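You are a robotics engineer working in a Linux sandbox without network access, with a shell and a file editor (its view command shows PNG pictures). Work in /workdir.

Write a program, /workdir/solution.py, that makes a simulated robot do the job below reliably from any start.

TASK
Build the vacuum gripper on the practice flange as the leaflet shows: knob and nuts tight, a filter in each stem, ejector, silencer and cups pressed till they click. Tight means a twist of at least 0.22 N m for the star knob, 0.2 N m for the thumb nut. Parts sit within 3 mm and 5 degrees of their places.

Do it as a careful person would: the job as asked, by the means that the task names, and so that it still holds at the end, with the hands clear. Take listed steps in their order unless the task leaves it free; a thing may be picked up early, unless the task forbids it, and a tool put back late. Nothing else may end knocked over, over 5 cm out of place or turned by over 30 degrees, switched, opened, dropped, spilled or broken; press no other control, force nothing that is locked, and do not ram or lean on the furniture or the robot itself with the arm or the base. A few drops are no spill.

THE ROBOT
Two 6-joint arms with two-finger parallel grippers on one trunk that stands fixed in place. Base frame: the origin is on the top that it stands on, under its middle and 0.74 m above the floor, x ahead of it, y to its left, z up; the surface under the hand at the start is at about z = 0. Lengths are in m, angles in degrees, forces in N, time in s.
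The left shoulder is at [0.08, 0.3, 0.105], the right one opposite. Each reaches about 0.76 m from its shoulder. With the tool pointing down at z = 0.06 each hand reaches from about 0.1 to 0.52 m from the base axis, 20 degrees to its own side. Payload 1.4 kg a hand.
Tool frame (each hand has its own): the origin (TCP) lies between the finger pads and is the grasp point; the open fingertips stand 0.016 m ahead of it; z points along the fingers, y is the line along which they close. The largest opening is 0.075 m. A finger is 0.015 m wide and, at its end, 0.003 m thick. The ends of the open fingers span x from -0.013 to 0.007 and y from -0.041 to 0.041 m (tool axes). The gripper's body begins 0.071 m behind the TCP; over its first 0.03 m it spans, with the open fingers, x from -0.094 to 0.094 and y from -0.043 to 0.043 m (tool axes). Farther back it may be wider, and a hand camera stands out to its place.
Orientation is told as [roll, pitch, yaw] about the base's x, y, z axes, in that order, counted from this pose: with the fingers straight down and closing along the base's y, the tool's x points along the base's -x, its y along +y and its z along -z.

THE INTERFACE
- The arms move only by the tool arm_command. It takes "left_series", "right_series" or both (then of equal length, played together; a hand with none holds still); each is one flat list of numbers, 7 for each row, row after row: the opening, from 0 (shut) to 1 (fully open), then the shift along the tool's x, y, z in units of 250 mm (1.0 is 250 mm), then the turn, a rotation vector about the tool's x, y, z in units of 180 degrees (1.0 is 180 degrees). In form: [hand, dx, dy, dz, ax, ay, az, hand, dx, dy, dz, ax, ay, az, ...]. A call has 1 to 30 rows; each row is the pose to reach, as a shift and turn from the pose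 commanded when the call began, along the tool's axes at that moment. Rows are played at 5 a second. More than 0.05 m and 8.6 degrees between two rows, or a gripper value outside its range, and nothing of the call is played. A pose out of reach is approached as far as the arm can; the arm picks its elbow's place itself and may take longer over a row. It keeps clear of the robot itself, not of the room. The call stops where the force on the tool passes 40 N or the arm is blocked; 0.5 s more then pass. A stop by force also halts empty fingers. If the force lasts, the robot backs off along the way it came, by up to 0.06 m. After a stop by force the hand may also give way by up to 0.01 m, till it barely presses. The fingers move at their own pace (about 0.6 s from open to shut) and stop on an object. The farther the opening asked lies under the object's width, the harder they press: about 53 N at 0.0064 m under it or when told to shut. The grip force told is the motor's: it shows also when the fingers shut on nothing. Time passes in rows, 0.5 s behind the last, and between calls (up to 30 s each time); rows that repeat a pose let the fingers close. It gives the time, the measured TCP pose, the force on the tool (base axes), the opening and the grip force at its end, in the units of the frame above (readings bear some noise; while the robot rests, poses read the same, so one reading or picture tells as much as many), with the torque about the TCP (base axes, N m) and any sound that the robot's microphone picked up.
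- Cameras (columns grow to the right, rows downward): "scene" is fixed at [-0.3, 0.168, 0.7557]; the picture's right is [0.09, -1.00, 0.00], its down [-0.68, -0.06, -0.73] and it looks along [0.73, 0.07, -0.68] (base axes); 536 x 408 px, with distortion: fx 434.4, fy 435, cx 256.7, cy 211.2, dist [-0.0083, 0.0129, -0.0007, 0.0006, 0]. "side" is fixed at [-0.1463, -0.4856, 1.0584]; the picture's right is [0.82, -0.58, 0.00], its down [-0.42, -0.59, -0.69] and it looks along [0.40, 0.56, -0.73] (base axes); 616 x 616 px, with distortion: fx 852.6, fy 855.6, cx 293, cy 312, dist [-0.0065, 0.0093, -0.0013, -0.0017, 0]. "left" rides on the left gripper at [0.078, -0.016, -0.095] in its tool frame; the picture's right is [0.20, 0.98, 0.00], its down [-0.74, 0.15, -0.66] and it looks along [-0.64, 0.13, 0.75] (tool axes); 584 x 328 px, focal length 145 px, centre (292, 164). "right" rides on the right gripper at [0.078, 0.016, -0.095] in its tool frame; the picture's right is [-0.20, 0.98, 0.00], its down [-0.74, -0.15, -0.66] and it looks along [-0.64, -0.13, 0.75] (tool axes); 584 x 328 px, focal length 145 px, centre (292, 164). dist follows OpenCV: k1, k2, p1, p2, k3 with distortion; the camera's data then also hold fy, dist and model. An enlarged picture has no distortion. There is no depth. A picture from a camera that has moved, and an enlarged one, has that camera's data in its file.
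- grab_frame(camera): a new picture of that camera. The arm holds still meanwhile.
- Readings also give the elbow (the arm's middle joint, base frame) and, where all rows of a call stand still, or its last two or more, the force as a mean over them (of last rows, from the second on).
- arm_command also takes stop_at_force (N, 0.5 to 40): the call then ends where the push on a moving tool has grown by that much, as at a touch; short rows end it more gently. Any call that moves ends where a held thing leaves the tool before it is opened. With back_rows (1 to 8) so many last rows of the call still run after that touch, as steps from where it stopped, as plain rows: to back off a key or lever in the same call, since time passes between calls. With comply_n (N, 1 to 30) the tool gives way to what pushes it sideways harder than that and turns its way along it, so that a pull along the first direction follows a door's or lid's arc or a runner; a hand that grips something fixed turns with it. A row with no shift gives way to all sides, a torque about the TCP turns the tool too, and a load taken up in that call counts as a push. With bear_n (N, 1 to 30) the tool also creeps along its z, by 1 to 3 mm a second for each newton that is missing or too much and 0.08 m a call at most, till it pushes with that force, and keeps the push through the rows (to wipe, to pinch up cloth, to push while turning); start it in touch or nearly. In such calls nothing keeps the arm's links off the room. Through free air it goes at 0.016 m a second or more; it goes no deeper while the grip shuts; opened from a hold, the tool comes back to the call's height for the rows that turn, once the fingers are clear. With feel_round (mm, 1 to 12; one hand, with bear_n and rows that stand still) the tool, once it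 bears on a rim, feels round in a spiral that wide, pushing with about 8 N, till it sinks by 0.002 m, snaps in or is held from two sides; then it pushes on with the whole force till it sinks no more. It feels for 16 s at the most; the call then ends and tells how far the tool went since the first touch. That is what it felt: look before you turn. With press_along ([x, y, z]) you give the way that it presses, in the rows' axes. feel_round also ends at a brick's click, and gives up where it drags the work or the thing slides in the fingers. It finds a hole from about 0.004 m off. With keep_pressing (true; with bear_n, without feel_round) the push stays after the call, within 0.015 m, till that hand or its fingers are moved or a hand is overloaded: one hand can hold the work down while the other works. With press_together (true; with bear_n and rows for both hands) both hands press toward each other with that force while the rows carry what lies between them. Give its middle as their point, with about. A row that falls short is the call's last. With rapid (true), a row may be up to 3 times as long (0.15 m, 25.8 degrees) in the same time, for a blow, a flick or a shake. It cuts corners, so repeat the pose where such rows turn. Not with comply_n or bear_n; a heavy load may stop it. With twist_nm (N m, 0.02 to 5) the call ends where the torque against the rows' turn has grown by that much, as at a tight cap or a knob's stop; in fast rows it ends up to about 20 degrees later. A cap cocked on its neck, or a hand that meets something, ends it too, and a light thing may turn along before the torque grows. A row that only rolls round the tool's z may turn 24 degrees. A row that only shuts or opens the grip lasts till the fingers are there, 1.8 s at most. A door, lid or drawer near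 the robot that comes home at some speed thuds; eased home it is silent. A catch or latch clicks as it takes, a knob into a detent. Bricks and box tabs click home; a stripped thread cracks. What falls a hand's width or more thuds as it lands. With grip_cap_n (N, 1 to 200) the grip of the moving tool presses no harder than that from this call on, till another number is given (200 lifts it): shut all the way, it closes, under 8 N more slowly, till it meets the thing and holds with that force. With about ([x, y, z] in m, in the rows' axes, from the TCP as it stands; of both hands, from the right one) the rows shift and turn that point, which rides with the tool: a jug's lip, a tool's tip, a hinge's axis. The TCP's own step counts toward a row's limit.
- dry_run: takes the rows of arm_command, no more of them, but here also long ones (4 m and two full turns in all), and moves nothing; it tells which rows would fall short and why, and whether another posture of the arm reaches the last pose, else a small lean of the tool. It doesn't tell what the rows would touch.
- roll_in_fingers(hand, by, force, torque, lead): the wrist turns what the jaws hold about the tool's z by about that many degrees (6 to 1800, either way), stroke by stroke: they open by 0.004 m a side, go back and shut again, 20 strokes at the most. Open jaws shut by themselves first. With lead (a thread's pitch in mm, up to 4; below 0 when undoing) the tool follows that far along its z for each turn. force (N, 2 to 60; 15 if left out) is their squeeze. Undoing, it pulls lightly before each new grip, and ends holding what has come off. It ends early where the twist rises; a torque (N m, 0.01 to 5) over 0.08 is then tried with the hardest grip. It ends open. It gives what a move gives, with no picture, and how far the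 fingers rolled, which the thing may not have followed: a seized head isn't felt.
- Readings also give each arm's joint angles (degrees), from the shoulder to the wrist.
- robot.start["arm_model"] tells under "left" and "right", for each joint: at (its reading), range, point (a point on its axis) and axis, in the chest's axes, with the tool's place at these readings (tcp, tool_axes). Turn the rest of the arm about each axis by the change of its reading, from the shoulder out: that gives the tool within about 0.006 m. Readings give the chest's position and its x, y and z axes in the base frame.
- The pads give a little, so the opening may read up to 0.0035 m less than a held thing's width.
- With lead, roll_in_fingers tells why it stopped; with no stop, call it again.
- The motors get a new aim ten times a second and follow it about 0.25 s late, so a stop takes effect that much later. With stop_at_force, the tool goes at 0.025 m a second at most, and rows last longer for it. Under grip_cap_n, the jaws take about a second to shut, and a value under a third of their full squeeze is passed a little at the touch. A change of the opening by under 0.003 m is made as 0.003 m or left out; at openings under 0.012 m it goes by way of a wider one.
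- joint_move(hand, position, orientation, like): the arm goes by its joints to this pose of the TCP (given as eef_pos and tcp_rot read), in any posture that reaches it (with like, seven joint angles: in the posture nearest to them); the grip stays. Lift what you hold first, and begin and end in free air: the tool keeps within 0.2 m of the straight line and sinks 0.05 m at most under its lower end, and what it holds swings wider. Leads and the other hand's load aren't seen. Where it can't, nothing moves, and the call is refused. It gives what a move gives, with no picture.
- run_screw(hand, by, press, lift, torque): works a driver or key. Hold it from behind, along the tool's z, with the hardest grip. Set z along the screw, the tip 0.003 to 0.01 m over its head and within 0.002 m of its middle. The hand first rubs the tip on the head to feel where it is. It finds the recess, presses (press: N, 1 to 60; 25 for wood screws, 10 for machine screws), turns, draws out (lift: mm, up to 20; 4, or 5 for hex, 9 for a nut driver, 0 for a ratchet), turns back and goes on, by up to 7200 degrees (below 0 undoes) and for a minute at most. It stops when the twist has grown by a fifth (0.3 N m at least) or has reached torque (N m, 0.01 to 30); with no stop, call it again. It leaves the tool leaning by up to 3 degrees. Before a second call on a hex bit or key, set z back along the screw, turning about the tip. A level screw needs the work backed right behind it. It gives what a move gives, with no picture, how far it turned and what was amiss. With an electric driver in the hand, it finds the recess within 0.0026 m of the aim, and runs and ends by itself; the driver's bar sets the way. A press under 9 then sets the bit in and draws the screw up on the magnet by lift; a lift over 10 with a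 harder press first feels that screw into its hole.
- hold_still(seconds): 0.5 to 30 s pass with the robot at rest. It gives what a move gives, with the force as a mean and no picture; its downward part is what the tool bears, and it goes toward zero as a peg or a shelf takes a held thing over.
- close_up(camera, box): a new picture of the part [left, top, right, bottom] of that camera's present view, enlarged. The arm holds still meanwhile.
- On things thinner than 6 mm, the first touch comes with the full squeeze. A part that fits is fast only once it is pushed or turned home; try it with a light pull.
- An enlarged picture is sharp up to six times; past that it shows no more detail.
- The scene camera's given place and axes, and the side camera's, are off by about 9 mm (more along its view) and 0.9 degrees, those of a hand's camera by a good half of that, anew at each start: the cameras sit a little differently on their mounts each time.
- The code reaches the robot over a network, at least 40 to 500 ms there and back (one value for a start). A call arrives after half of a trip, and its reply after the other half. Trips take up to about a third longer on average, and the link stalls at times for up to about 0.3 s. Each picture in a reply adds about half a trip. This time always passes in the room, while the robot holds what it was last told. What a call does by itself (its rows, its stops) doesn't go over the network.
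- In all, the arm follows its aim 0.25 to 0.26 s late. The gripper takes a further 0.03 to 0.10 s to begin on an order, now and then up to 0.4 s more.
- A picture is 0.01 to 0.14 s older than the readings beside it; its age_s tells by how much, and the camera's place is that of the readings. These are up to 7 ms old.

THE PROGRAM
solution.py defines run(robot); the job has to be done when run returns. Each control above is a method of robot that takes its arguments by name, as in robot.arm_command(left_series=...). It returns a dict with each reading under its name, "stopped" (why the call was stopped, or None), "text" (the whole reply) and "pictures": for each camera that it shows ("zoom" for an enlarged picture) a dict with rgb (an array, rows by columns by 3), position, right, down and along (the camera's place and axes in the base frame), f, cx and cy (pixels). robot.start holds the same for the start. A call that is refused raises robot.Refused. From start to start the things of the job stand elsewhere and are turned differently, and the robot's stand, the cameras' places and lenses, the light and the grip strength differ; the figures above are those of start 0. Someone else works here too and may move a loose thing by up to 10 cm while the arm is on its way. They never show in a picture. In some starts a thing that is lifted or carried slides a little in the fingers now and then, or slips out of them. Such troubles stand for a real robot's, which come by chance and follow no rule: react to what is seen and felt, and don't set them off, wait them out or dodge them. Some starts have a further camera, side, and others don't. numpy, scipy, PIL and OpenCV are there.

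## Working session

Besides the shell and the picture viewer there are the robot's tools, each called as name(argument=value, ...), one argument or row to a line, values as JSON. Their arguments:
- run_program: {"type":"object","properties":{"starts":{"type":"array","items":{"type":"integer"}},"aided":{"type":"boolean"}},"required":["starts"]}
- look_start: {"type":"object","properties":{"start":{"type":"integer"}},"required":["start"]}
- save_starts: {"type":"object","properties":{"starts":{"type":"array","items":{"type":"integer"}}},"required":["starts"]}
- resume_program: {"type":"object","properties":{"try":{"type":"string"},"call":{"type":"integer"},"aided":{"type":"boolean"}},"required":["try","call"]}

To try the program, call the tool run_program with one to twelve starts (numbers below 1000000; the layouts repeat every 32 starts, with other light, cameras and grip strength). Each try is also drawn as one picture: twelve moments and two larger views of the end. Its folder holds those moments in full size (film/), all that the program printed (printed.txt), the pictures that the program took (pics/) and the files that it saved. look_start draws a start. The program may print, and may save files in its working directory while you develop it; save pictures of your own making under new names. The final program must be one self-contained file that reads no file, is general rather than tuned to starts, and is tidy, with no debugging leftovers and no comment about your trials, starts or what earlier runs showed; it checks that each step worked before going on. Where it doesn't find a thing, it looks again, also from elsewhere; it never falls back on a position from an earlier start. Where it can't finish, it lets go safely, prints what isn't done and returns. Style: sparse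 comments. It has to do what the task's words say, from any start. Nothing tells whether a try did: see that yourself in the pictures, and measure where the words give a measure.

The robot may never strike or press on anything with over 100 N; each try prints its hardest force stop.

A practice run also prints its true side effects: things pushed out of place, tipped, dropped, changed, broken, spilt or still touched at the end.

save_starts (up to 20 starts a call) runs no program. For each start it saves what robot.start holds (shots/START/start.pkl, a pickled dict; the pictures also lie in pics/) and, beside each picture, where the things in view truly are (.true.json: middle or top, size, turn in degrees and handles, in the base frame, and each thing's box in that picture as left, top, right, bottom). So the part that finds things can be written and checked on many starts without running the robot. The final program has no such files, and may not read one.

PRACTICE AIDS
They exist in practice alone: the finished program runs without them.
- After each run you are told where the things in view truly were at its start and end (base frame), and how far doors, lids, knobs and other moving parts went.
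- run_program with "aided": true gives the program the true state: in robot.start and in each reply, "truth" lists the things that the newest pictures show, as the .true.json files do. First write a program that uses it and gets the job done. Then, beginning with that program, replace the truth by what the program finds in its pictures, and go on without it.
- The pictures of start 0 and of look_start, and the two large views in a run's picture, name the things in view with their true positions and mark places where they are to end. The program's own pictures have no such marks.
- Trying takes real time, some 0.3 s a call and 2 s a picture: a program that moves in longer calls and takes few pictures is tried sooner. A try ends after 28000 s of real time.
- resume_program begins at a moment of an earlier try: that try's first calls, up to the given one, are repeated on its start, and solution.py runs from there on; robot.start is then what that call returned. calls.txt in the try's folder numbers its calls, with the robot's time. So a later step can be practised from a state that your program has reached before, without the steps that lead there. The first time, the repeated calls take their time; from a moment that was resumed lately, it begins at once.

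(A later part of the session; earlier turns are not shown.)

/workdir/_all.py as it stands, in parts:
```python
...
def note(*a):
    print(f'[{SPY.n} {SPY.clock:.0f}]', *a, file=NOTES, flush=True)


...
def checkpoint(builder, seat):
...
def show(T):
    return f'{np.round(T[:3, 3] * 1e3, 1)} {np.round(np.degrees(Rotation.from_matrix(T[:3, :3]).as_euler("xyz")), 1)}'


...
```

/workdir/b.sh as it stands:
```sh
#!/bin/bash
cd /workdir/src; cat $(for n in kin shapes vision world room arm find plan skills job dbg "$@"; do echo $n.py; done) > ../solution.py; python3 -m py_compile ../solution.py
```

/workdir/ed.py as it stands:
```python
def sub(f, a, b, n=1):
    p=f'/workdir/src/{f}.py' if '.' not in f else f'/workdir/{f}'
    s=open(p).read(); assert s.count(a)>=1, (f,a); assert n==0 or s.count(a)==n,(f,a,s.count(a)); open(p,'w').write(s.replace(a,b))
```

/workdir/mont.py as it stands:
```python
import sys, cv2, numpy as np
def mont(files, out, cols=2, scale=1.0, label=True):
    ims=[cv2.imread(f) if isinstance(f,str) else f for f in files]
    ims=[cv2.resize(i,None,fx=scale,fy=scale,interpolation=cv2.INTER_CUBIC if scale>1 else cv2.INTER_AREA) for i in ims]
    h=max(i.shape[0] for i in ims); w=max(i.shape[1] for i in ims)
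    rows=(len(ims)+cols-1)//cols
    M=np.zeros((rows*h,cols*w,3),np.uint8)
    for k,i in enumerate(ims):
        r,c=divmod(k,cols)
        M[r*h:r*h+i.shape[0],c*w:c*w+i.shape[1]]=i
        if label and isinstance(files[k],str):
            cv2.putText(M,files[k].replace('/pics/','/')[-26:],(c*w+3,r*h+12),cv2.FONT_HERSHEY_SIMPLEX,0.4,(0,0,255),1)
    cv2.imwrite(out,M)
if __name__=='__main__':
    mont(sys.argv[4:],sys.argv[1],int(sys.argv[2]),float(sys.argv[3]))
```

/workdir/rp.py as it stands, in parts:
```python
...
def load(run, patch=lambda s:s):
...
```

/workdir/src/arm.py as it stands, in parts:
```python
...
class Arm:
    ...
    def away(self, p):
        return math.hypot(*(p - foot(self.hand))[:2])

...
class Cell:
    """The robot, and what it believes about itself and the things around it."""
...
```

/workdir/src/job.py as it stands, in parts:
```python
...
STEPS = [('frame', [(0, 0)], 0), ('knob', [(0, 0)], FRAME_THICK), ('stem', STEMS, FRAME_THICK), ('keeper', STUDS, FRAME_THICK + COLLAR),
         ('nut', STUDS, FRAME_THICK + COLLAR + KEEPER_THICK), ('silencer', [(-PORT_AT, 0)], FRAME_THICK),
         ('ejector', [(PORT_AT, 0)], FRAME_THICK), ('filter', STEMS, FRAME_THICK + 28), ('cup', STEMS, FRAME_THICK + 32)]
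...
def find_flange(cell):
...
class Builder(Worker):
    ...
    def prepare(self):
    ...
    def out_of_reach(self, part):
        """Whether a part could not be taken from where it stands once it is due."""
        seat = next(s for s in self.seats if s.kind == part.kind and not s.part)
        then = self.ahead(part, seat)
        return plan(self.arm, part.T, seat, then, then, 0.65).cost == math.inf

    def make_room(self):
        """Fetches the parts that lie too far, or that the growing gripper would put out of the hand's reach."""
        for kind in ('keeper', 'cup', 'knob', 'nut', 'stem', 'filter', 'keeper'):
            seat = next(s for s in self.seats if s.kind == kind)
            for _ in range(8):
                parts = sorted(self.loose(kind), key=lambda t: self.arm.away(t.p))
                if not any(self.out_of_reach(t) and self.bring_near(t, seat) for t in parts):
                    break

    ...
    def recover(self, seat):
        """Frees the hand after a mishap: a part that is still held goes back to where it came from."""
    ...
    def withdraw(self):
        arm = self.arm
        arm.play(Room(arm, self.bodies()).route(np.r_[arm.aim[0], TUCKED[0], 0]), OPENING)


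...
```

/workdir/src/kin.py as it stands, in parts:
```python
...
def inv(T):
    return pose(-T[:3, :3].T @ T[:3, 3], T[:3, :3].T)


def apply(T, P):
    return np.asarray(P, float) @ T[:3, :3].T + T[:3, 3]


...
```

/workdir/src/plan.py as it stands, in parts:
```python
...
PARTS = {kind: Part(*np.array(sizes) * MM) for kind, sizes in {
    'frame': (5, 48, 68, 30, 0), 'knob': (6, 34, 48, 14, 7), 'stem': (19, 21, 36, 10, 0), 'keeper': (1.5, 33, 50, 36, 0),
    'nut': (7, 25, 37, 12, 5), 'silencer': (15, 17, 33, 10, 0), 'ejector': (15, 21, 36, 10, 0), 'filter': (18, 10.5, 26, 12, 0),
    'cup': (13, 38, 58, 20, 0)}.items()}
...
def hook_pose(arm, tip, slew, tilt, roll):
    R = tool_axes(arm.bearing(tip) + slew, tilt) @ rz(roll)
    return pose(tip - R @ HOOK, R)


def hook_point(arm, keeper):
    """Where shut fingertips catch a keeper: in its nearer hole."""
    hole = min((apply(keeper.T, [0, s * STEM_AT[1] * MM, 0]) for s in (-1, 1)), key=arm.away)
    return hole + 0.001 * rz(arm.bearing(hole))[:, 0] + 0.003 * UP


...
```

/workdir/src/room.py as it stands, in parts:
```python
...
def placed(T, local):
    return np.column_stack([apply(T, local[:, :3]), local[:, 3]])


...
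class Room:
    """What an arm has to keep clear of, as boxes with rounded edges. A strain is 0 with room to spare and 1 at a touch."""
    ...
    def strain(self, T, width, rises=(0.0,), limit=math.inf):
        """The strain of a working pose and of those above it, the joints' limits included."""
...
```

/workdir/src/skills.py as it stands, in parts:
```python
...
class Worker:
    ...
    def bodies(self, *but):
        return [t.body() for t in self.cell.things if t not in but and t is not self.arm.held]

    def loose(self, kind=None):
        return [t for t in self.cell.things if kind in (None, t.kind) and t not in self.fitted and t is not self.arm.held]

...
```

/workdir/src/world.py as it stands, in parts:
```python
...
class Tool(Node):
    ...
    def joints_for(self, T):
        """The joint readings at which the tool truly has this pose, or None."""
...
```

View /workdir/v/a.png

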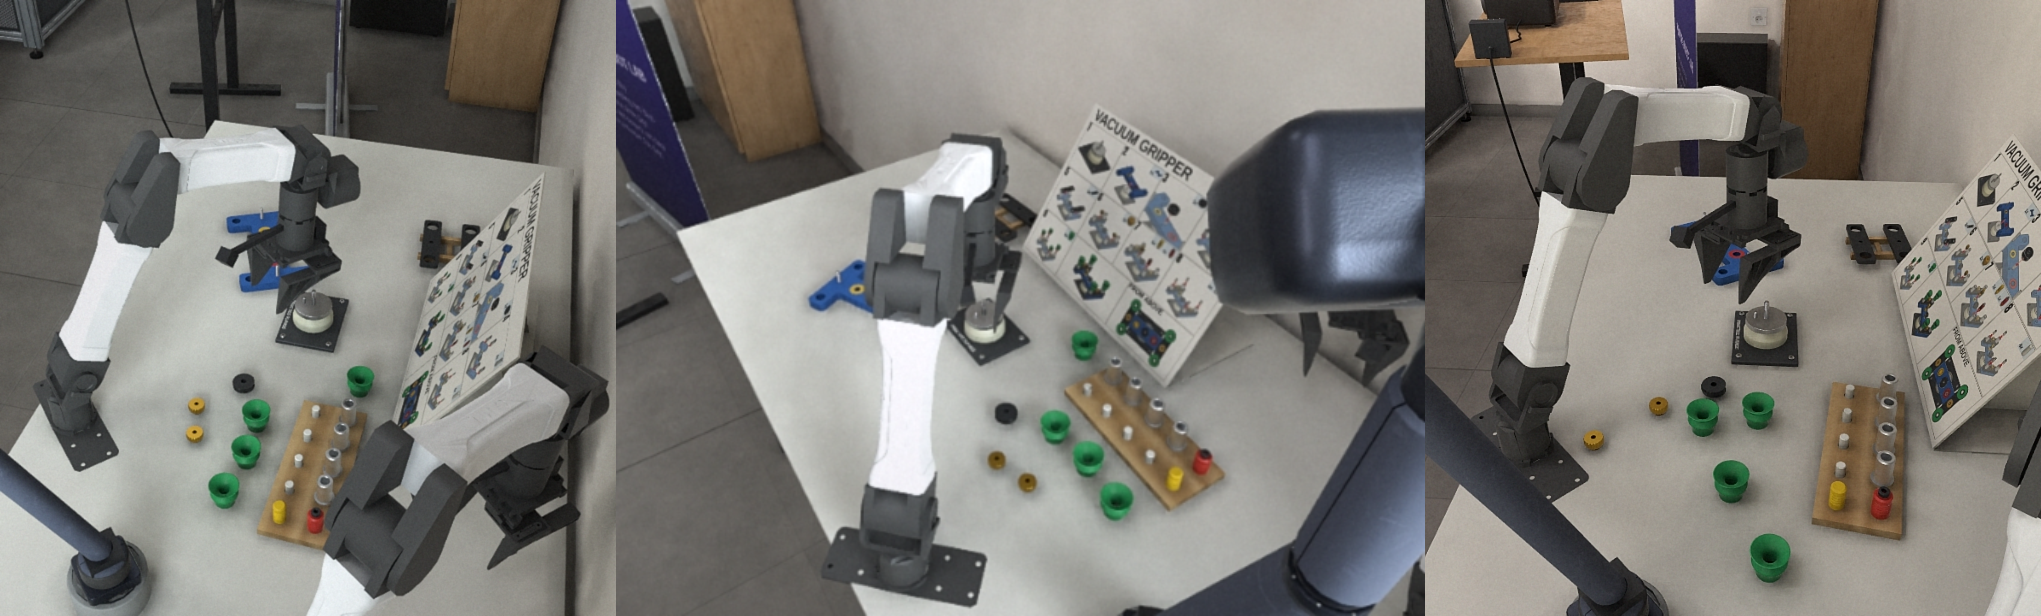

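```bash
cd /workdir; sed -i "s/for kind in ('keeper', 'cup', 'knob', 'nut', 'stem', 'filter', 'keeper'):/for kind in FETCH:/" src/job.py; python3 - <<'E'
from ed import sub
sub('job', "ORDER = [kind for kind, *_ in STEPS]\n", "ORDER = [kind for kind, *_ in STEPS]\nFETCH = ('keeper', 'cup', 'knob', 'nut', 'stem', 'filter', 'keeper')\n")
E
cat > src/y.py <<'E'


FETCH = ('keeper',)
def main(robot):
    cell = Cell(robot); b = Builder(cell, find_flange(cell)); b.prepare(); checkpoint(b, b.seats[0])
    for _ in range(3):
        try:
            b.make_room(); break
        except Trouble as t:
            print(t); note('TROUBLE', t); b.recover(b.seats[7])
    print('left out of reach:', [(t.kind, show(t.T)) for t in b.loose('keeper') if t.kind in PARTS and b.out_of_reach(t)])
    b.withdraw()
E
./b.sh y
```

```text
(no output)
```

run_program(
  starts=[14,27,94,88,22,46],
)

```text
start 14: the program ran to its end; ended at 72 s after 62 calls; force stops 0; side effects: none; picture: runs/044_start14/film.png
truly, at the start (base frame, m): gripper frame middle [0.585, 0.506, 0.02], turned -104.0 degrees; cup stem middle [0.468, 0.041, 0.029], turned -144.0 degrees; filter middle [0.439, 0.081, 0.016], turned -144.0 degrees; cup stem middle [0.429, 0.013, 0.029], turned -144.0 degrees; filter middle [0.4, 0.053, 0.016], turned -144.0 degrees; cup stem middle [0.39, -0.015, 0.029], turned -144.0 degrees; filter middle [0.361, 0.025, 0.016], turned -144.0 degrees; cup stem middle [0.351, -0.043, 0.029], turned -144.0 degrees; filter middle [0.322, -0.003, 0.016], turned -144.0 degrees; keeper plate middle [0.774, 0.337, 0.016], turned -41.0 degrees; keeper plate middle [0.829, 0.29, 0.016], turned -41.0 degrees; star knob middle [0.31, 0.22, 0.008], turned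 -131.0 degrees; suction cup middle [0.253, 0.175, 0.018], turned -119.0 degrees; suction cup middle [0.317, 0.137, 0.018], turned -137.0 degrees; suction cup middle [0.209, 0.07, 0.018], turned -162.0 degrees; suction cup middle [0.169, -0.035, 0.018], turned -126.0 degrees
truly, at the end (base frame, m): gripper frame middle [0.585, 0.506, 0.02], turned -104.0 degrees; cup stem middle [0.468, 0.041, 0.029], turned -144.0 degrees; filter middle [0.439, 0.081, 0.016], turned -144.0 degrees; cup stem middle [0.429, 0.013, 0.029], turned -144.0 degrees; filter middle [0.4, 0.053, 0.016], turned -144.0 degrees; cup stem middle [0.39, -0.015, 0.029], turned -144.0 degrees; filter middle [0.361, 0.025, 0.016], turned -144.0 degrees; cup stem middle [0.351, -0.043, 0.029], turned -144.0 degrees; filter middle [0.322, -0.003, 0.016], turned -144.0 degrees; keeper plate middle [0.371, 0.431, 0.004], turned -67.0 degrees; keeper plate middle [0.829, 0.29, 0.016], turned -41.0 degrees; star knob middle [0.31, 0.22, 0.008], turned -131.0 degrees; suction cup middle [0.253, 0.175, 0.018], turned -119.0 degrees; suction cup middle [0.317, 0.137, 0.018], turned -137.0 degrees; suction cup middle [0.209, 0.07, 0.018], turned -162.0 degrees; suction cup middle [0.169, -0.035, 0.018], turned -126.0 degrees
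left out of reach: [('keeper', '[832.4 290.4  12.8] [  0.2  -0.  139. ]')]
calls 62 real 69 cpu 12

start 27: the program ran to its end; ended at 108 s after 64 calls; force stops 0; side effects: none; picture: runs/044_start27/film.png
truly, at the start (base frame, m): gripper frame middle [0.516, 0.498, 0.02], turned -110.0 degrees; cup stem middle [0.41, 0.073, 0.029], turned -137.0 degrees; filter middle [0.375, 0.109, 0.016], turned -137.0 degrees; cup stem middle [0.375, 0.04, 0.029], turned -137.0 degrees; filter middle [0.34, 0.076, 0.016], turned -137.0 degrees; cup stem middle [0.34, 0.007, 0.029], turned -137.0 degrees; filter middle [0.305, 0.043, 0.016], turned -137.0 degrees; cup stem middle [0.305, -0.026, 0.029], turned -137.0 degrees; filter middle [0.27, 0.011, 0.016], turned -137.0 degrees; keeper plate middle [0.78, 0.349, 0.016], turned -41.0 degrees; keeper plate middle [0.834, 0.302, 0.016], turned -41.0 degrees; star knob middle [0.312, 0.222, 0.008], turned -125.0 degrees; suction cup middle [0.466, 0.125, 0.018], turned -105.0 degrees; suction cup middle [0.293, 0.146, 0.018], turned -147.0 degrees; suction cup middle [0.247, 0.094, 0.018], turned -146.0 degrees; suction cup middle [0.189, 0.051, 0.018], turned -119.0 degrees
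truly, at the end (base frame, m): gripper frame middle [0.516, 0.498, 0.02], turned -110.0 degrees; cup stem middle [0.41, 0.073, 0.029], turned -137.0 degrees; filter middle [0.375, 0.109, 0.016], turned -137.0 degrees; cup stem middle [0.375, 0.04, 0.029], turned -137.0 degrees; filter middle [0.34, 0.076, 0.016], turned -137.0 degrees; cup stem middle [0.34, 0.007, 0.029], turned -137.0 degrees; filter middle [0.305, 0.043, 0.016], turned -137.0 degrees; cup stem middle [0.305, -0.026, 0.029], turned -137.0 degrees; filter middle [0.27, 0.011, 0.016], turned -137.0 degrees; keeper plate middle [0.364, 0.51, 0.004], turned -55.0 degrees; keeper plate middle [0.834, 0.302, 0.016], turned -41.0 degrees; star knob middle [0.312, 0.222, 0.008], turned -125.0 degrees; suction cup middle [0.466, 0.125, 0.018], turned -105.0 degrees; suction cup middle [0.293, 0.146, 0.018], turned -147.0 degrees; suction cup middle [0.247, 0.094, 0.018], turned -146.0 degrees; suction cup middle [0.189, 0.051, 0.018], turned -119.0 degrees
left out of reach: [('keeper', '[834.6 302.7  12.9] [  0.3   0.  138.7]')]
calls 64 real 84 cpu 14

start 94: the program ran to its end; ended at 195 s after 136 calls; force stops 0; side effects: none; picture: runs/044_start94/film.png
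truly, at the start (base frame, m): gripper frame middle [0.535, 0.511, 0.02], turned -115.0 degrees; cup stem middle [0.453, 0.037, 0.029], turned -145.0 degrees; filter middle [0.424, 0.078, 0.016], turned -145.0 degrees; cup stem middle [0.413, 0.009, 0.029], turned -145.0 degrees; filter middle [0.385, 0.05, 0.016], turned -145.0 degrees; cup stem middle [0.374, -0.018, 0.029], turned -145.0 degrees; filter middle [0.345, 0.023, 0.016], turned -145.0 degrees; cup stem middle [0.335, -0.046, 0.029], turned -145.0 degrees; filter middle [0.306, -0.005, 0.016], turned -145.0 degrees; keeper plate middle [0.768, 0.479, 0.016], turned -56.0 degrees; keeper plate middle [0.809, 0.42, 0.016], turned -56.0 degrees; star knob middle [0.403, 0.313, 0.008], turned -152.0 degrees; suction cup middle [0.386, 0.196, 0.018], turned -111.0 degrees; suction cup middle [0.303, 0.162, 0.018], turned -96.0 degrees; suction cup middle [0.235, 0.103, 0.018], turned -164.0 degrees; suction cup middle [0.182, -0.009, 0.018], turned -152.0 degrees
truly, at the end (base frame, m): gripper frame middle [0.399, 0.547, 0.02], turned -144.0 degrees; cup stem middle [0.453, 0.037, 0.029], turned -145.0 degrees; filter middle [0.424, 0.078, 0.016], turned -145.0 degrees; cup stem middle [0.413, 0.009, 0.029], turned -145.0 degrees; filter middle [0.385, 0.05, 0.016], turned -145.0 degrees; cup stem middle [0.374, -0.018, 0.029], turned -145.0 degrees; filter middle [0.345, 0.023, 0.016], turned -145.0 degrees; cup stem middle [0.335, -0.046, 0.029], turned -145.0 degrees; filter middle [0.306, -0.005, 0.016], turned -145.0 degrees; keeper plate middle [0.471, 0.446, 0.004], turned -70.0 degrees; keeper plate middle [0.276, 0.38, 0.004], turned -94.0 degrees; star knob middle [0.403, 0.313, 0.008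], turned -152.0 degrees; suction cup middle [0.386, 0.196, 0.018], turned -111.0 degrees; suction cup middle [0.303, 0.162, 0.018], turned -96.0 degrees; suction cup middle [0.235, 0.103, 0.018], turned -164.0 degrees; suction cup middle [0.182, -0.009, 0.018], turned -152.0 degrees
the keeper was not where it had been
a pose lies out of reach
left out of reach: []
calls 136 real 159 cpu 31

start 88: the program ran to its end; ended at 197 s after 122 calls; force stops 0; side effects: none; picture: runs/044_start88/film.png
truly, at the start (base frame, m): gripper frame middle [0.592, 0.501, 0.02], turned -159.0 degrees; cup stem middle [0.456, 0.03, 0.029], turned -136.0 degrees; filter middle [0.422, 0.066, 0.016], turned -136.0 degrees; cup stem middle [0.422, -0.003, 0.029], turned -136.0 degrees; filter middle [0.387, 0.033, 0.016], turned -136.0 degrees; cup stem middle [0.387, -0.036, 0.029], turned -136.0 degrees; filter middle [0.353, 0.0, 0.016], turned -136.0 degrees; cup stem middle [0.353, -0.069, 0.029], turned -136.0 degrees; filter middle [0.318, -0.033, 0.016], turned -136.0 degrees; keeper plate middle [0.717, 0.4, 0.016], turned -29.0 degrees; keeper plate middle [0.78, 0.366, 0.016], turned -29.0 degrees; star knob middle [0.247, 0.31, 0.008], turned -134.0 degrees; suction cup middle [0.455, 0.143, 0.018], turned -162.0 degrees; suction cup middle [0.363, 0.19, 0.018], turned -96.0 degrees; suction cup middle [0.305, 0.106, 0.018], turned -148.0 degrees; suction cup middle [0.231, 0.056, 0.018], turned -125.0 degrees
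truly, at the end (base frame, m): gripper frame middle [0.402, 0.549, 0.02], turned -144.0 degrees; cup stem middle [0.456, 0.03, 0.029], turned -136.0 degrees; filter middle [0.422, 0.066, 0.016], turned -136.0 degrees; cup stem middle [0.422, -0.003, 0.029], turned -136.0 degrees; filter middle [0.387, 0.033, 0.016], turned -136.0 degrees; cup stem middle [0.387, -0.036, 0.029], turned -136.0 degrees; filter middle [0.353, 0.0, 0.016], turned -136.0 degrees; cup stem middle [0.353, -0.069, 0.029], turned -136.0 degrees; filter middle [0.318, -0.033, 0.016], turned -136.0 degrees; keeper plate middle [0.364, 0.381, 0.004], turned -75.0 degrees; keeper plate middle [0.149, 0.078, 0.004], turned 177.0 degrees; star knob middle [0.247, 0.31, 0.008], turned -134.0 degrees; suction cup middle [0.455, 0.143, 0.018], turned -162.0 degrees; suction cup middle [0.363, 0.19, 0.018], turned -96.0 degrees; suction cup middle [0.305, 0.106, 0.018], turned -148.0 degrees; suction cup middle [0.231, 0.056, 0.018], turned -125.0 degrees
left out of reach: []
calls 122 real 154 cpu 28

start 22: the program ran to its end; ended at 84 s after 45 calls; force stops 0; side effects: none; picture: runs/044_start22/film.png
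truly, at the start (base frame, m): gripper frame middle [0.584, 0.441, 0.02], turned -143.0 degrees; cup stem middle [0.459, 0.022, 0.029], turned -136.0 degrees; filter middle [0.425, 0.058, 0.016], turned -136.0 degrees; cup stem middle [0.425, -0.011, 0.029], turned -136.0 degrees; filter middle [0.39, 0.025, 0.016], turned -136.0 degrees; cup stem middle [0.391, -0.044, 0.029], turned -136.0 degrees; filter middle [0.356, -0.009, 0.016], turned -136.0 degrees; cup stem middle [0.356, -0.078, 0.029], turned -136.0 degrees; filter middle [0.321, -0.042, 0.016], turned -136.0 degrees; keeper plate middle [0.774, 0.38, 0.016], turned -51.0 degrees; keeper plate middle [0.82, 0.324, 0.016], turned -51.0 degrees; star knob middle [0.245, 0.252, 0.008], turned -165.0 degrees; suction cup middle [0.348, 0.253, 0.018], turned -133.0 degrees; suction cup middle [0.259, 0.102, 0.018], turned -122.0 degrees; suction cup middle [0.145, 0.121, 0.018], turned -110.0 degrees; suction cup middle [0.085, 0.021, 0.018], turned -135.0 degrees
truly, at the end (base frame, m): gripper frame middle [0.584, 0.441, 0.02], turned -143.0 degrees; cup stem middle [0.459, 0.022, 0.029], turned -136.0 degrees; filter middle [0.425, 0.058, 0.016], turned -136.0 degrees; cup stem middle [0.425, -0.011, 0.029], turned -136.0 degrees; filter middle [0.39, 0.025, 0.016], turned -136.0 degrees; cup stem middle [0.391, -0.044, 0.029], turned -136.0 degrees; filter middle [0.356, -0.009, 0.016], turned -136.0 degrees; cup stem middle [0.356, -0.078, 0.029], turned -136.0 degrees; filter middle [0.321, -0.042, 0.016], turned -136.0 degrees; keeper plate middle [0.644, 0.307, 0.004], turned -64.0 degrees; keeper plate middle [0.82, 0.324, 0.016], turned -51.0 degrees; star knob middle [0.245, 0.252, 0.008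], turned -165.0 degrees; suction cup middle [0.348, 0.253, 0.018], turned -133.0 degrees; suction cup middle [0.259, 0.102, 0.018], turned -122.0 degrees; suction cup middle [0.145, 0.121, 0.018], turned -110.0 degrees; suction cup middle [0.085, 0.021, 0.018], turned -135.0 degrees
left out of reach: [('keeper', '[820.9 323.5  12.3] [  0.1   0.1 128.8]')]
calls 45 real 66 cpu 15

start 46: the program ran to its end; ended at 82 s after 62 calls; force stops 0; side effects: none; picture: runs/044_start46/film.png
truly, at the start (base frame, m): gripper frame middle [0.585, 0.506, 0.02], turned -104.0 degrees; cup stem middle [0.468, 0.041, 0.029], turned -144.0 degrees; filter middle [0.439, 0.081, 0.016], turned -144.0 degrees; cup stem middle [0.429, 0.013, 0.029], turned -144.0 degrees; filter middle [0.4, 0.053, 0.016], turned -144.0 degrees; cup stem middle [0.39, -0.015, 0.029], turned -144.0 degrees; filter middle [0.361, 0.025, 0.016], turned -144.0 degrees; cup stem middle [0.351, -0.043, 0.029], turned -144.0 degrees; filter middle [0.322, -0.003, 0.016], turned -144.0 degrees; keeper plate middle [0.774, 0.337, 0.016], turned -41.0 degrees; keeper plate middle [0.829, 0.29, 0.016], turned -41.0 degrees; star knob middle [0.31, 0.22, 0.008], turned -131.0 degrees; suction cup middle [0.253, 0.175, 0.018], turned -119.0 degrees; suction cup middle [0.317, 0.137, 0.018], turned -137.0 degrees; suction cup middle [0.209, 0.07, 0.018], turned -162.0 degrees; suction cup middle [0.169, -0.035, 0.018], turned -126.0 degrees
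truly, at the end (base frame, m): gripper frame middle [0.585, 0.506, 0.02], turned -104.0 degrees; cup stem middle [0.468, 0.041, 0.029], turned -144.0 degrees; filter middle [0.439, 0.081, 0.016], turned -144.0 degrees; cup stem middle [0.429, 0.013, 0.029], turned -144.0 degrees; filter middle [0.4, 0.053, 0.016], turned -144.0 degrees; cup stem middle [0.39, -0.015, 0.029], turned -144.0 degrees; filter middle [0.361, 0.025, 0.016], turned -144.0 degrees; cup stem middle [0.351, -0.043, 0.029], turned -144.0 degrees; filter middle [0.322, -0.003, 0.016], turned -144.0 degrees; keeper plate middle [0.372, 0.433, 0.004], turned -67.0 degrees; keeper plate middle [0.829, 0.29, 0.016], turned -41.0 degrees; star knob middle [0.31, 0.22, 0.008], turned -131.0 degrees; suction cup middle [0.253, 0.175, 0.018], turned -119.0 degrees; suction cup middle [0.317, 0.137, 0.018], turned -137.0 degrees; suction cup middle [0.209, 0.07, 0.018], turned -162.0 degrees; suction cup middle [0.169, -0.035, 0.018], turned -126.0 degrees
left out of reach: [('keeper', '[833.2 290.8  13.7] [  0.2   0.2 139.3]')]
calls 62 real 68 cpu 12
```

```bash
cd /workdir; cat > t.py <<'E'
import sys,rp,numpy as np,itertools,math
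for run in sys.argv[1:]:
    g,LOG,cks=rp.load(run); b=g['restore'](run,cks[0]); globals().update({k:v for k,v in g.items() if k[0]!='_'}); arm=b.arm
    ks = sorted(b.loose('keeper'), key=lambda t: arm.away(t.p)); k = ks[1]; F=b.fitted[0].T
    start = hook_point(arm, k); print(run,'leaflets',[show(T) for T in b.cell.leaflets],b.leaflet_fit,'hole',apply(inv(F),start)*1e3, arm.away(start), 'shift',arm.tool.values[:3]*1e3,np.degrees(arm.tool.values[6:12]))
    room = Room(arm, b.bodies(*ks, *b.loose('frame'))); L=b.cell.leaflets; b.cell.leaflets=[]; room0=Room(arm, b.bodies(*ks, *b.loose('frame'))); b.cell.leaflets=L
    for slew, roll in itertools.product([0, -12, -24], [-60, -78, 78, -92, 92]):
        out = []
        for tilt in range(56, 75, 3):
            T = hook_pose(arm, start, *np.radians([slew, tilt, roll])); q = arm.tool.joints_for(T)
            low = placed(T, room.sole)
            out.append('--'.ljust(22) if q is None else ('%.1f/%.1f(e%.0f l%.0f)' % (room.strain(T, 0),room0.strain(T, 0), np.degrees(q[2]), (low[:, 2] - low[:, 3]).min() * 1e3)).ljust(22))
        print('%4d %4d'%(slew, roll), *out)
E
python3 t.py 044_start14 044_start46 044_start22 044_start27; grep -v "candidate\|route\|stroke" runs/044_start94/notes.txt | cut -c1-200 | sed -n 25,140p | grep -v "drawn"
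```

```text
<function run at 0x7f5bf32b7d80> leaflets ['[ 12. 288.   0.] [0. 0. 4.]'] 0.621103 hole [-244.87  251.39   13.11] 0.746156760142512 shift [ 1.45  4.16 -6.21] [ 0.21 -0.52 -0.06 -0.06 -1.52 -0.51]
   0  -60 --                     --                     --                     2.1/0.9(e33 l12)       2.2/0.6(e41 l7)        2.4/0.9(e47 l2)        2.5/1.2(e51 l-3)      
   0  -78 --                     --                     inf/inf(e32 l14)       2.0/0.5(e40 l9)        2.1/0.8(e46 l4)        2.1/1.0(e50 l-1)       2.2/1.3(e53 l-6)      
   0   78 --                     --                     inf/inf(e31 l14)       7.1/0.5(e39 l9)        7.2/0.8(e45 l4)        7.3/1.0(e49 l-1)       7.3/1.3(e52 l-6)      
   0  -92 --                     inf/inf(e30 l16)       1.8/0.4(e39 l11)       1.8/0.7(e45 l6)        1.8/0.9(e49 l1)        1.8/1.2(e52 l-4)       1.9/1.5(e55 l-9)      
   0   92 --                     inf/inf(e29 l16)       7.3/0.5(e38 l11)       7.5/0.7(e44 l6)        7.6/0.9(e48 l1)        7.2/1.2(e52 l-4)       7.1/1.5(e54 l-9)      
 -12  -60 --                     --                     --                     --                     --                     inf/inf(e31 l2)        1.3/1.2(e38 l-3)      
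 -12  -78 --                     --                     --                     --                     inf/inf(e26 l4)        1.0/1.0(e35 l-1)       1.3/1.3(e39 l-6)      
 -12   78 --                     inf/inf(e30 l19)       4.8/0.3(e40 l14)       4.8/0.5(e46 l9)        4.8/0.8(e51 l4)        4.9/1.0(e54 l-1)       5.0/1.3(e57 l-6)      
 -12  -92 --                     --                     --                     --                     0.9/0.9(e33 l1)        1.2/1.2(e38 l-4)       1.5/1.5(e42 l-9)      
 -12   92 inf/inf(e28 l21)       4.8/0.4(e39 l16)       4.9/0.4(e45 l11)       5.1/0.7(e50 l6)        5.2/0.9(e54 l1)        5.4/1.2(e57 l-4)       5.4/1.5(e59 l-9)      
 -24  -60 --                     --                     --                     --                     --                     --                     --                    
 -24  -78 --                     --                     --                     --                     --                     --                     --                    
 -24   78 --                     inf/inf(e26 l19)       3.0/0.5(e37 l14)       3.0/0.5(e44 l9)        3.1/0.8(e49 l4)        3.1/1.0(e53 l-1)       3.2/1.3(e55 l-6)      
 -24  -92 --                     --                     --                     --                     --                     --                     --                    
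 -24   92 --                     3.0/0.7(e36 l16)       3.1/0.4(e43 l11)       3.2/0.7(e48 l6)        3.3/0.9(e52 l1)        3.4/1.2(e55 l-4)       3.5/1.5(e57 l-9)      
<function run at 0x7f5bf0fff560> leaflets ['[ 12. 292.   0.] [0. 0. 3.]'] 0.5713856 hole [-241.52  250.92   16.46] 0.7432945462947498 shift [ 1.19  2.47 -6.94] [ 0.3  -0.54 -0.09 -0.06 -1.52 -0.45]
   0  -60 --                     --                     --                     1.7/0.6(e36 l15)       1.8/0.4(e43 l10)       1.9/0.7(e48 l5)        2.0/1.0(e52 l1)       
   0  -78 --                     --                     1.5/0.7(e35 l17)       1.5/0.3(e42 l12)       1.6/0.6(e48 l7)        1.7/0.9(e52 l2)        1.8/1.1(e55 l-2)      
   0   78 --                     --                     6.0/0.8(e34 l17)       6.1/0.3(e42 l12)       6.1/0.6(e47 l7)        6.2/0.9(e51 l2)        6.3/1.1(e54 l-2)      
   0  -92 --                     1.3/0.9(e33 l19)       1.3/0.2(e41 l14)       1.3/0.5(e47 l9)        1.3/0.7(e51 l5)        1.3/1.0(e54 l-0)       1.4/1.3(e56 l-5)      
   0   92 --                     6.1/1.0(e32 l19)       6.3/0.2(e41 l14)       6.4/0.5(e46 l9)        6.6/0.7(e50 l5)        6.8/1.0(e54 l-0)       6.7/1.3(e56 l-5)      
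 -12  -60 --                     --                     --                     --                     --                     0.8/0.8(e34 l5)        1.0/1.0(e40 l1)       
 -12  -78 --                     --                     --                     --                     inf/inf(e31 l7)        0.9/0.9(e37 l2)        1.1/1.1(e42 l-2)      
 -12   78 --                     3.7/0.9(e34 l22)       3.7/0.1(e42 l17)       3.7/0.3(e48 l12)       3.8/0.6(e53 l7)        3.8/0.9(e56 l2)        3.9/1.1(e59 l-2)      
 -12  -92 --                     --                     --                     inf/inf(e28 l9)        0.7/0.7(e36 l5)        1.0/1.0(e41 l-0)       1.3/1.3(e44 l-5)      
 -12   92 inf/inf(e32 l24)       3.7/0.2(e41 l19)       3.9/0.2(e47 l14)       4.0/0.5(e52 l9)        4.2/0.7(e56 l5)        4.3/1.0(e58 l-0)       4.5/1.3(e60 l-5)      
 -24  -60 --                     --                     --                     --                     --                     --                     --                    
 -24  -78 --                     --                     --                     --                     --                     --                     --                    
 -24   78 --                     inf/inf(e30 l22)       2.6/0.3(e40 l17)       2.6/0.3(e46 l12)       2.6/0.6(e51 l7)        2.7/0.9(e54 l2)        2.7/1.1(e57 l-2)      
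 -24  -92 --                     --                     --                     --                     --                     --                     --                    
 -24   92 inf/inf(e28 l24)       2.6/0.4(e38 l19)       2.7/0.2(e45 l14)       2.7/0.5(e50 l9)        2.8/0.7(e54 l5)        2.9/1.0(e57 l-0)       3.0/1.3(e59 l-5)      
<function run at 0x7f5bf0d09f80> leaflets ['[  4. 292.   0.] [0. 0. 0.]'] 0.67206407 hole [-259.01  212.13   14.92] 0.7267032218465499 shift [22.38  0.89 -2.03] [ 0.37 -0.08  0.45  4.29 -0.68  1.76]
   0  -60 --                     0.1/0.1(e50 l23)       0.0/0.0(e56 l18)       0.3/0.3(e61 l13)       0.5/0.5(e65 l8)        0.8/0.8(e68 l4)        1.1/1.1(e71 l-1)      
   0  -78 0.1/0.1(e49 l25)       0.0/0.0(e56 l20)       0.1/0.1(e61 l15)       0.4/0.4(e65 l11)       0.7/0.7(e68 l6)        1.0/1.0(e70 l1)        1.2/1.2(e73 l-4)      
   0   78 1.6/0.1(e49 l25)       1.7/0.0(e56 l20)       1.7/0.1(e61 l15)       1.7/0.4(e65 l11)       1.8/0.7(e68 l6)        1.9/1.0(e70 l1)        2.0/1.2(e72 l-4)      
   0  -92 0.0/0.0(e55 l23)       0.0/0.0(e60 l18)       0.3/0.3(e64 l13)       0.6/0.6(e67 l8)        0.8/0.8(e70 l3)        1.1/1.1(e72 l-2)       1.4/1.4(e74 l-7)      
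   0   92 1.7/0.0(e55 l23)       1.9/0.0(e60 l18)       2.0/0.3(e64 l13)       2.1/0.6(e67 l8)        2.3/0.8(e70 l3)        2.5/1.1(e72 l-2)       2.7/1.4(e74 l-7)      
 -12  -60 --                     --                     0.1/0.1(e43 l18)       0.3/0.3(e51 l13)       0.5/0.5(e56 l8)        0.8/0.8(e60 l4)        1.1/1.1(e63 l-1)      
 -12  -78 --                     --                     0.1/0.1(e49 l15)       0.4/0.4(e54 l11)       0.7/0.7(e58 l6)        1.0/1.0(e62 l1)        1.2/1.2(e64 l-4)      
 -12   78 0.0/0.0(e55 l25)       0.0/0.0(e60 l20)       0.1/0.1(e65 l15)       0.4/0.4(e68 l11)       0.7/0.7(e71 l6)        1.0/1.0(e74 l1)        1.2/1.2(e76 l-4)      
 -12  -92 --                     0.1/0.1(e47 l18)       0.3/0.3(e53 l13)       0.6/0.6(e57 l8)        0.8/0.8(e61 l3)        1.1/1.1(e63 l-2)       1.4/1.4(e65 l-7)      
 -12   92 0.0/0.0(e60 l23)       0.0/0.0(e64 l18)       0.3/0.3(e68 l13)       0.6/0.6(e71 l8)        0.8/0.8(e73 l3)        1.1/1.1(e75 l-2)       1.4/1.4(e77 l-7)      
 -24  -60 --                     --                     --                     --                     --                     --                     1.1/1.1(e46 l-1)      
 -24  -78 --                     --                     --                     --                     --                     --                     1.2/1.2(e46 l-4)      
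 -24   78 0.0/0.0(e53 l25)       0.0/0.0(e59 l20)       0.1/0.1(e63 l15)       0.4/0.4(e67 l11)       0.7/0.7(e70 l6)        1.0/1.0(e72 l1)        1.2/1.2(e74 l-4)      
 -24  -92 --                     --                     --                     --                     --                     1.1/1.1(e44 l-2)       1.4/1.4(e48 l-7)      
 -24   92 0.2/0.2(e58 l23)       0.1/0.1(e63 l18)       0.3/0.3(e66 l13)       0.6/0.6(e70 l8)        0.8/0.8(e72 l3)        1.1/1.1(e74 l-2)       1.4/1.4(e76 l-7)      
<function run at 0x7f5bf0af89a0> leaflets ['[ 64. 240.   0.] [ 0.  0. -2.]'] 0.6884544 hole [-203.71  246.93   13.24] 0.7464065426220402 shift [13.35  0.03 -5.69] [-0.21 -0.27  0.31  2.83  1.31  1.86]
   0  -60 --                     --                     --                     3.6/0.3(e42 l12)       3.7/0.6(e48 l7)        3.8/0.9(e53 l2)        4.0/1.1(e57 l-3)      
   0  -78 --                     --                     3.4/0.2(e41 l14)       3.5/0.5(e48 l9)        3.5/0.8(e52 l4)        3.6/1.0(e56 l-1)       3.7/1.3(e59 l-6)      
   0   78 --                     --                     8.0/0.2(e41 l14)       8.2/0.5(e48 l9)        8.3/0.8(e52 l4)        8.4/1.0(e56 l-1)       8.6/1.3(e59 l-6)      
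   0  -92 --                     3.2/0.4(e39 l16)       3.2/0.4(e47 l11)       3.2/0.7(e52 l6)        3.2/0.9(e55 l1)        3.2/1.2(e58 l-4)       3.3/1.5(e60 l-9)      
   0   92 --                     8.7/0.4(e39 l16)       8.8/0.4(e46 l11)       8.8/0.7(e51 l6)        8.9/0.9(e55 l1)        8.9/1.2(e58 l-4)       8.6/1.5(e60 l-9)      
 -12  -60 --                     --                     --                     --                     --                     2.6/0.9(e40 l2)        2.7/1.1(e45 l-3)      
 -12  -78 --                     --                     --                     --                     --                     2.4/1.0(e43 l-1)       2.4/1.3(e47 l-6)      
 -12   78 --                     7.8/0.3(e40 l19)       7.8/0.2(e48 l14)       7.8/0.5(e53 l9)        7.8/0.8(e57 l4)        7.9/1.0(e60 l-1)       8.0/1.3(e63 l-6)      
 -12  -92 --                     --                     --                     --                     2.0/0.9(e41 l1)        2.0/1.2(e46 l-4)       2.1/1.5(e49 l-9)      
 -12   92 7.8/0.4(e38 l21)       7.8/0.1(e47 l16)       8.0/0.4(e52 l11)       8.1/0.7(e57 l6)        8.0/0.9(e60 l1)        7.7/1.2(e62 l-4)       7.8/1.5(e64 l-9)      
 -24  -60 --                     --                     --                     --                     --                     --                     --                    
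 -24  -78 --                     --                     --                     --                     --                     --                     --                    
 -24   78 --                     5.5/0.6(e36 l19)       5.5/0.2(e45 l14)       5.5/0.5(e51 l9)        5.5/0.8(e55 l4)        5.6/1.0(e58 l-1)       5.6/1.3(e61 l-6)      
 -24  -92 --                     --                     --                     --                     --                     --                     --                    
 -24   92 --                     5.5/0.1(e44 l16)       5.6/0.4(e50 l11)       5.7/0.7(e55 l6)        5.9/0.9(e58 l1)        6.1/1.2(e61 l-4)       5.8/1.5(e63 l-9)      
[20 10] found cup side [388.7 197.1   0. ] [-0. -0.  0.]
[21 10]    look scene flan81/500 fram87/500 keep67/251 keep66/250 tray100/83 stem75/117 stem80/65 filt97/39 filt100/39 filt100/37 filt100/37 sile100/83 cup100/178 cup99/188 cup98/197 cup99/204 x2 2 
[22 10]    look scene knob91/113 x2 0 
[22 10] found knob scene [406.9 315.    0. ] [0. 0. 0.]
[23 10]    look scene nut99/128 x2 1 
[23 10] found nut scene [203.6 291.6   0. ] [ 0. -0. -0.]
[24 10]    look scene nut96/127 x2 0 
[24 10] found nut scene [274.5 286.7   0. ] [ 0. -0. -0.]
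[24 10] ===== frame 0 real 29 cpu 6
[24 10] set aside frame [538.8 513.3   0. ] [   0.     0.1 -114.6] -> [405.4 551.5  -0. ] [   0.     0.  -143.9] 0.27
[26 23]    look left fram93/500 keep62/156 x2 7 
[28 25]    look left fram92/500 x2 1 
[29 27] take frame [ 0.25 -0.65 -0.17] [ 0.  -0.3  0.4]
[30 28] took frame 0.048 [ 6.3  0.  19.6] [180.   36.9   0. ]
[33 31]    look left fram88/452 x2 2 
[33 31] lifted [ 6.4  0.3 19.7] [179.9  36.8   0.2] [-3.3 -1.  -3.3]
[35 33]    look left fram84/500 keep51/117 keep74/113 x2 2 
[36 37]   at [ 0.2 -0.6  0.1] [-0.   0.4  0.1] [-0.2 -0.5  5.4]
[40 40]    look left fram95/500 keep66/60 x2 1 
[40 40] drag [773.3 482.2  12. ] [ -0.1  -0.3 124.1] -> [634.9 434.1   0. ] [  0.   0. 105.] [  0.   62.5 -60. ] 18
[42 45]    look left keep85/252 keep85/249 x2 8 
[46 53]    loosened keeper 0.79 -> 0.79
[46 53]    look left keep78/233 keep80/195 x2 2 
[61 78]    look left flan100/56 fram94/334 keep67/249 x2 3 
[62 78]    look left keep95/250 x2 7 
[62 78] found keeper left [625.5 438.1   1.8] [  0.4   0.2 114.9]
[62 78] set aside keeper [625.5 438.1   1.8] [  0.4   0.2 114.9] -> [469.9 445.9  -0. ] [  0.    0.  134.6] 0.85
[64 81]    loosened keeper 0.10 -> 0.05
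[64 81]    look left fram0/16 keep3/230 keep10/250 x2 0 UNSOUND
[65 81]    loosened keeper 0.02 -> 0.04
[65 81]    look left keep5/235 keep1/228 x2 0 UNSOUND
[67 83]    look left fram91/233 keep71/242 x2 2 
[68 83]    look left keep94/250 x2 5 
[68 83] found keeper left [625.7 438.3   0.6] [  0.4   0.2 114.9]
[68 83] TROUBLE the keeper was not where it had been
[71 87] set aside keeper [625.7 438.3   0.6] [  0.4   0.2 114.9] -> [470.3 445.9  -0. ] [  0.    0.  109.6] 0.57
[73 89]    look left fram52/17 keep72/245 keep90/250 x2 5 
[76 94]    look left keep67/183 keep90/240 x2 3 
[78 98] take keeper [0.27 0.11 0.01] [-0.4 -0.1  0.2]
[79 100] took keeper 0.0326 [ 4.7 -0.  18.2] [-142.9    0.    90. ]
[82 103]    look left keep73/249 keep81/211 x2 2 
[82 103] lifted [ 3.7  0.2 18.8] [-143.1   -0.1   90.1] [-1.7  0.2 -1. ]
[84 105]    look left flan79/247 fram90/500 keep72/127 keep82/213 x2 24 
[85 108]   at [ 1.  -3.  -1.4] [-0.4 -0.   0.2] [0.7 1.  0.8]
[89 112]    look left flan92/64 fram92/251 keep69/137 keep91/230 x2 13 
[89 112] drag [813.9 421.4  12.3] [ -0.1  -0.3 123.9] -> [613.9 419.3   0. ] [ 0.   0.  99.7] [ 12.  61. -92.] 18
[91 118]    loosened keeper 0.73 -> 0.73
[91 118]    look left keep72/251 x2 3 
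[92 122] TROUBLE a pose lies out of reach
[95 125] drag [813.9 421.4  12.3] [ -0.2  -0.3 123.9] -> [633.9 402.5   0. ] [ 0.   0.  92.9] [-12.   62.5  78. ] 18
[97 134]    look left keep80/250 x2 7 
[101 142]    loosened keeper 0.80 -> 0.79
[101 142]    look left keep79/250 x2 2 
[118 170]    look left fram90/129 keep96/85 x2 4 
[119 170]    look left keep94/252 x2 7 
[119 170] found keeper left [628.8 406.7   0.8] [  0.1  -0.1 103.1]
[119 170] set aside keeper [628.8 406.7   0.8] [  0.1  -0.1 103.1] -> [277.8 382.5   0. ] [ 0.   0.  85.7] 0.36
[121 173]    look left keep92/38 keep91/249 x2 2 
[123 175]    look left keep91/236 x2 1 
[124 176] take keeper [ 0.59  0.82 -1.19] [ 0.3 -0.1 -0.1]
[125 178] took keeper 0.0326 [ 2.1  0.  16.6] [-143.    0.   90.]
[128 181]    look left keep85/204 x2 6 
[128 181] lifted [ 1.9  0.1 17.4] [-143.    -0.5   90.9] [ 0.3  0.1 -0.1]
[130 184]    look left flan60/297 fram80/500 tray97/45 stem61/81 stem82/101 filt69/33 filt92/27 cup85/153 cup84/182 knob82/81 nut95/73 nut95/112 keep86/74 keep82/188 x2 2 
[131 188]   at [-0.  -0.7 -0.2] [-0.7 -0.1  0.1] [-2.  -0.3  9.4]
[135 192]    look left flan63/301 fram83/500 cup90/143 knob86/65 nut93/113 keep88/136 keep92/250 x2 3 
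```

```bash
cd /workdir; rm -f v/*.png; grep "look\|drag" runs/044_start14/notes.txt | sed -n 12,30p | cut -c1-150; ls runs/044_start14/fits | tr '\n' ' '; python3 mont.py v/a.png 2 1.0 runs/044_start94/fits/0064_0.jpg runs/044_start94/fits/0073_0.jpg runs/044_start94/fits/0091_0.jpg runs/044_start94/fits/0101_0.jpg
```

```text
[17 8]    look side cup88/178 x2 5 
[18 8]    look side cup95/187 x2 4 
[19 8]    look side cup97/201 x2 7 
[20 8]    look side cup94/202 x2 10 
[21 8]    look side knob84/111 x2 0 
[22 8]    look side nut90/128 x2 0 
[23 8]    look side nut92/127 x2 1 
[23 8] drag [778.1 338.8  12.5] [  0.1  -0.3 139.2] -> [646.2 305.9   0. ] [ 0.  0. 95.] [  0.   56.5 -60. ] 18
[25 17]    look left keep82/250 keep80/249 x2 13 
[29 24]    look left keep76/155 keep79/206 x2 6 
[43 46]    look left fram90/500 keep67/249 x2 3 
[44 46]    look left keep94/251 x2 6 
[46 48]    look left fram90/500 keep63/188 keep91/250 x2 2 
[48 50]    look left fram97/105 keep69/165 keep91/237 x2 2 
[54 58]    look left fram96/156 keep70/237 keep87/207 x2 2 
[56 61]    look left flan84/222 fram70/464 keep82/141 keep92/206 x2 3 
[61 68]    look left flan54/44 fram82/500 keep84/92 keep91/234 x2 3 
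0001_0.jpg 0005_0.jpg 0007_0.jpg 0009_0.jpg 0010_0.jpg 0011_0.jpg 0012_0.jpg 0013_0.jpg 0014_0.jpg 0015_0.jpg 0016_0.jpg 0017_0.jpg 0018_0.jpg 0019_0.jpg 0020_0.jpg 0021_0.jpg 0022_0.jpg 0023_0.jpg 0025_0.jpg 0029_0.jpg 0043_0.jpg 0044_0.jpg 0046_0.jpg 0048_0.jpg 0054_0.jpg 0056_0.jpg 0061_0.jpg 
```

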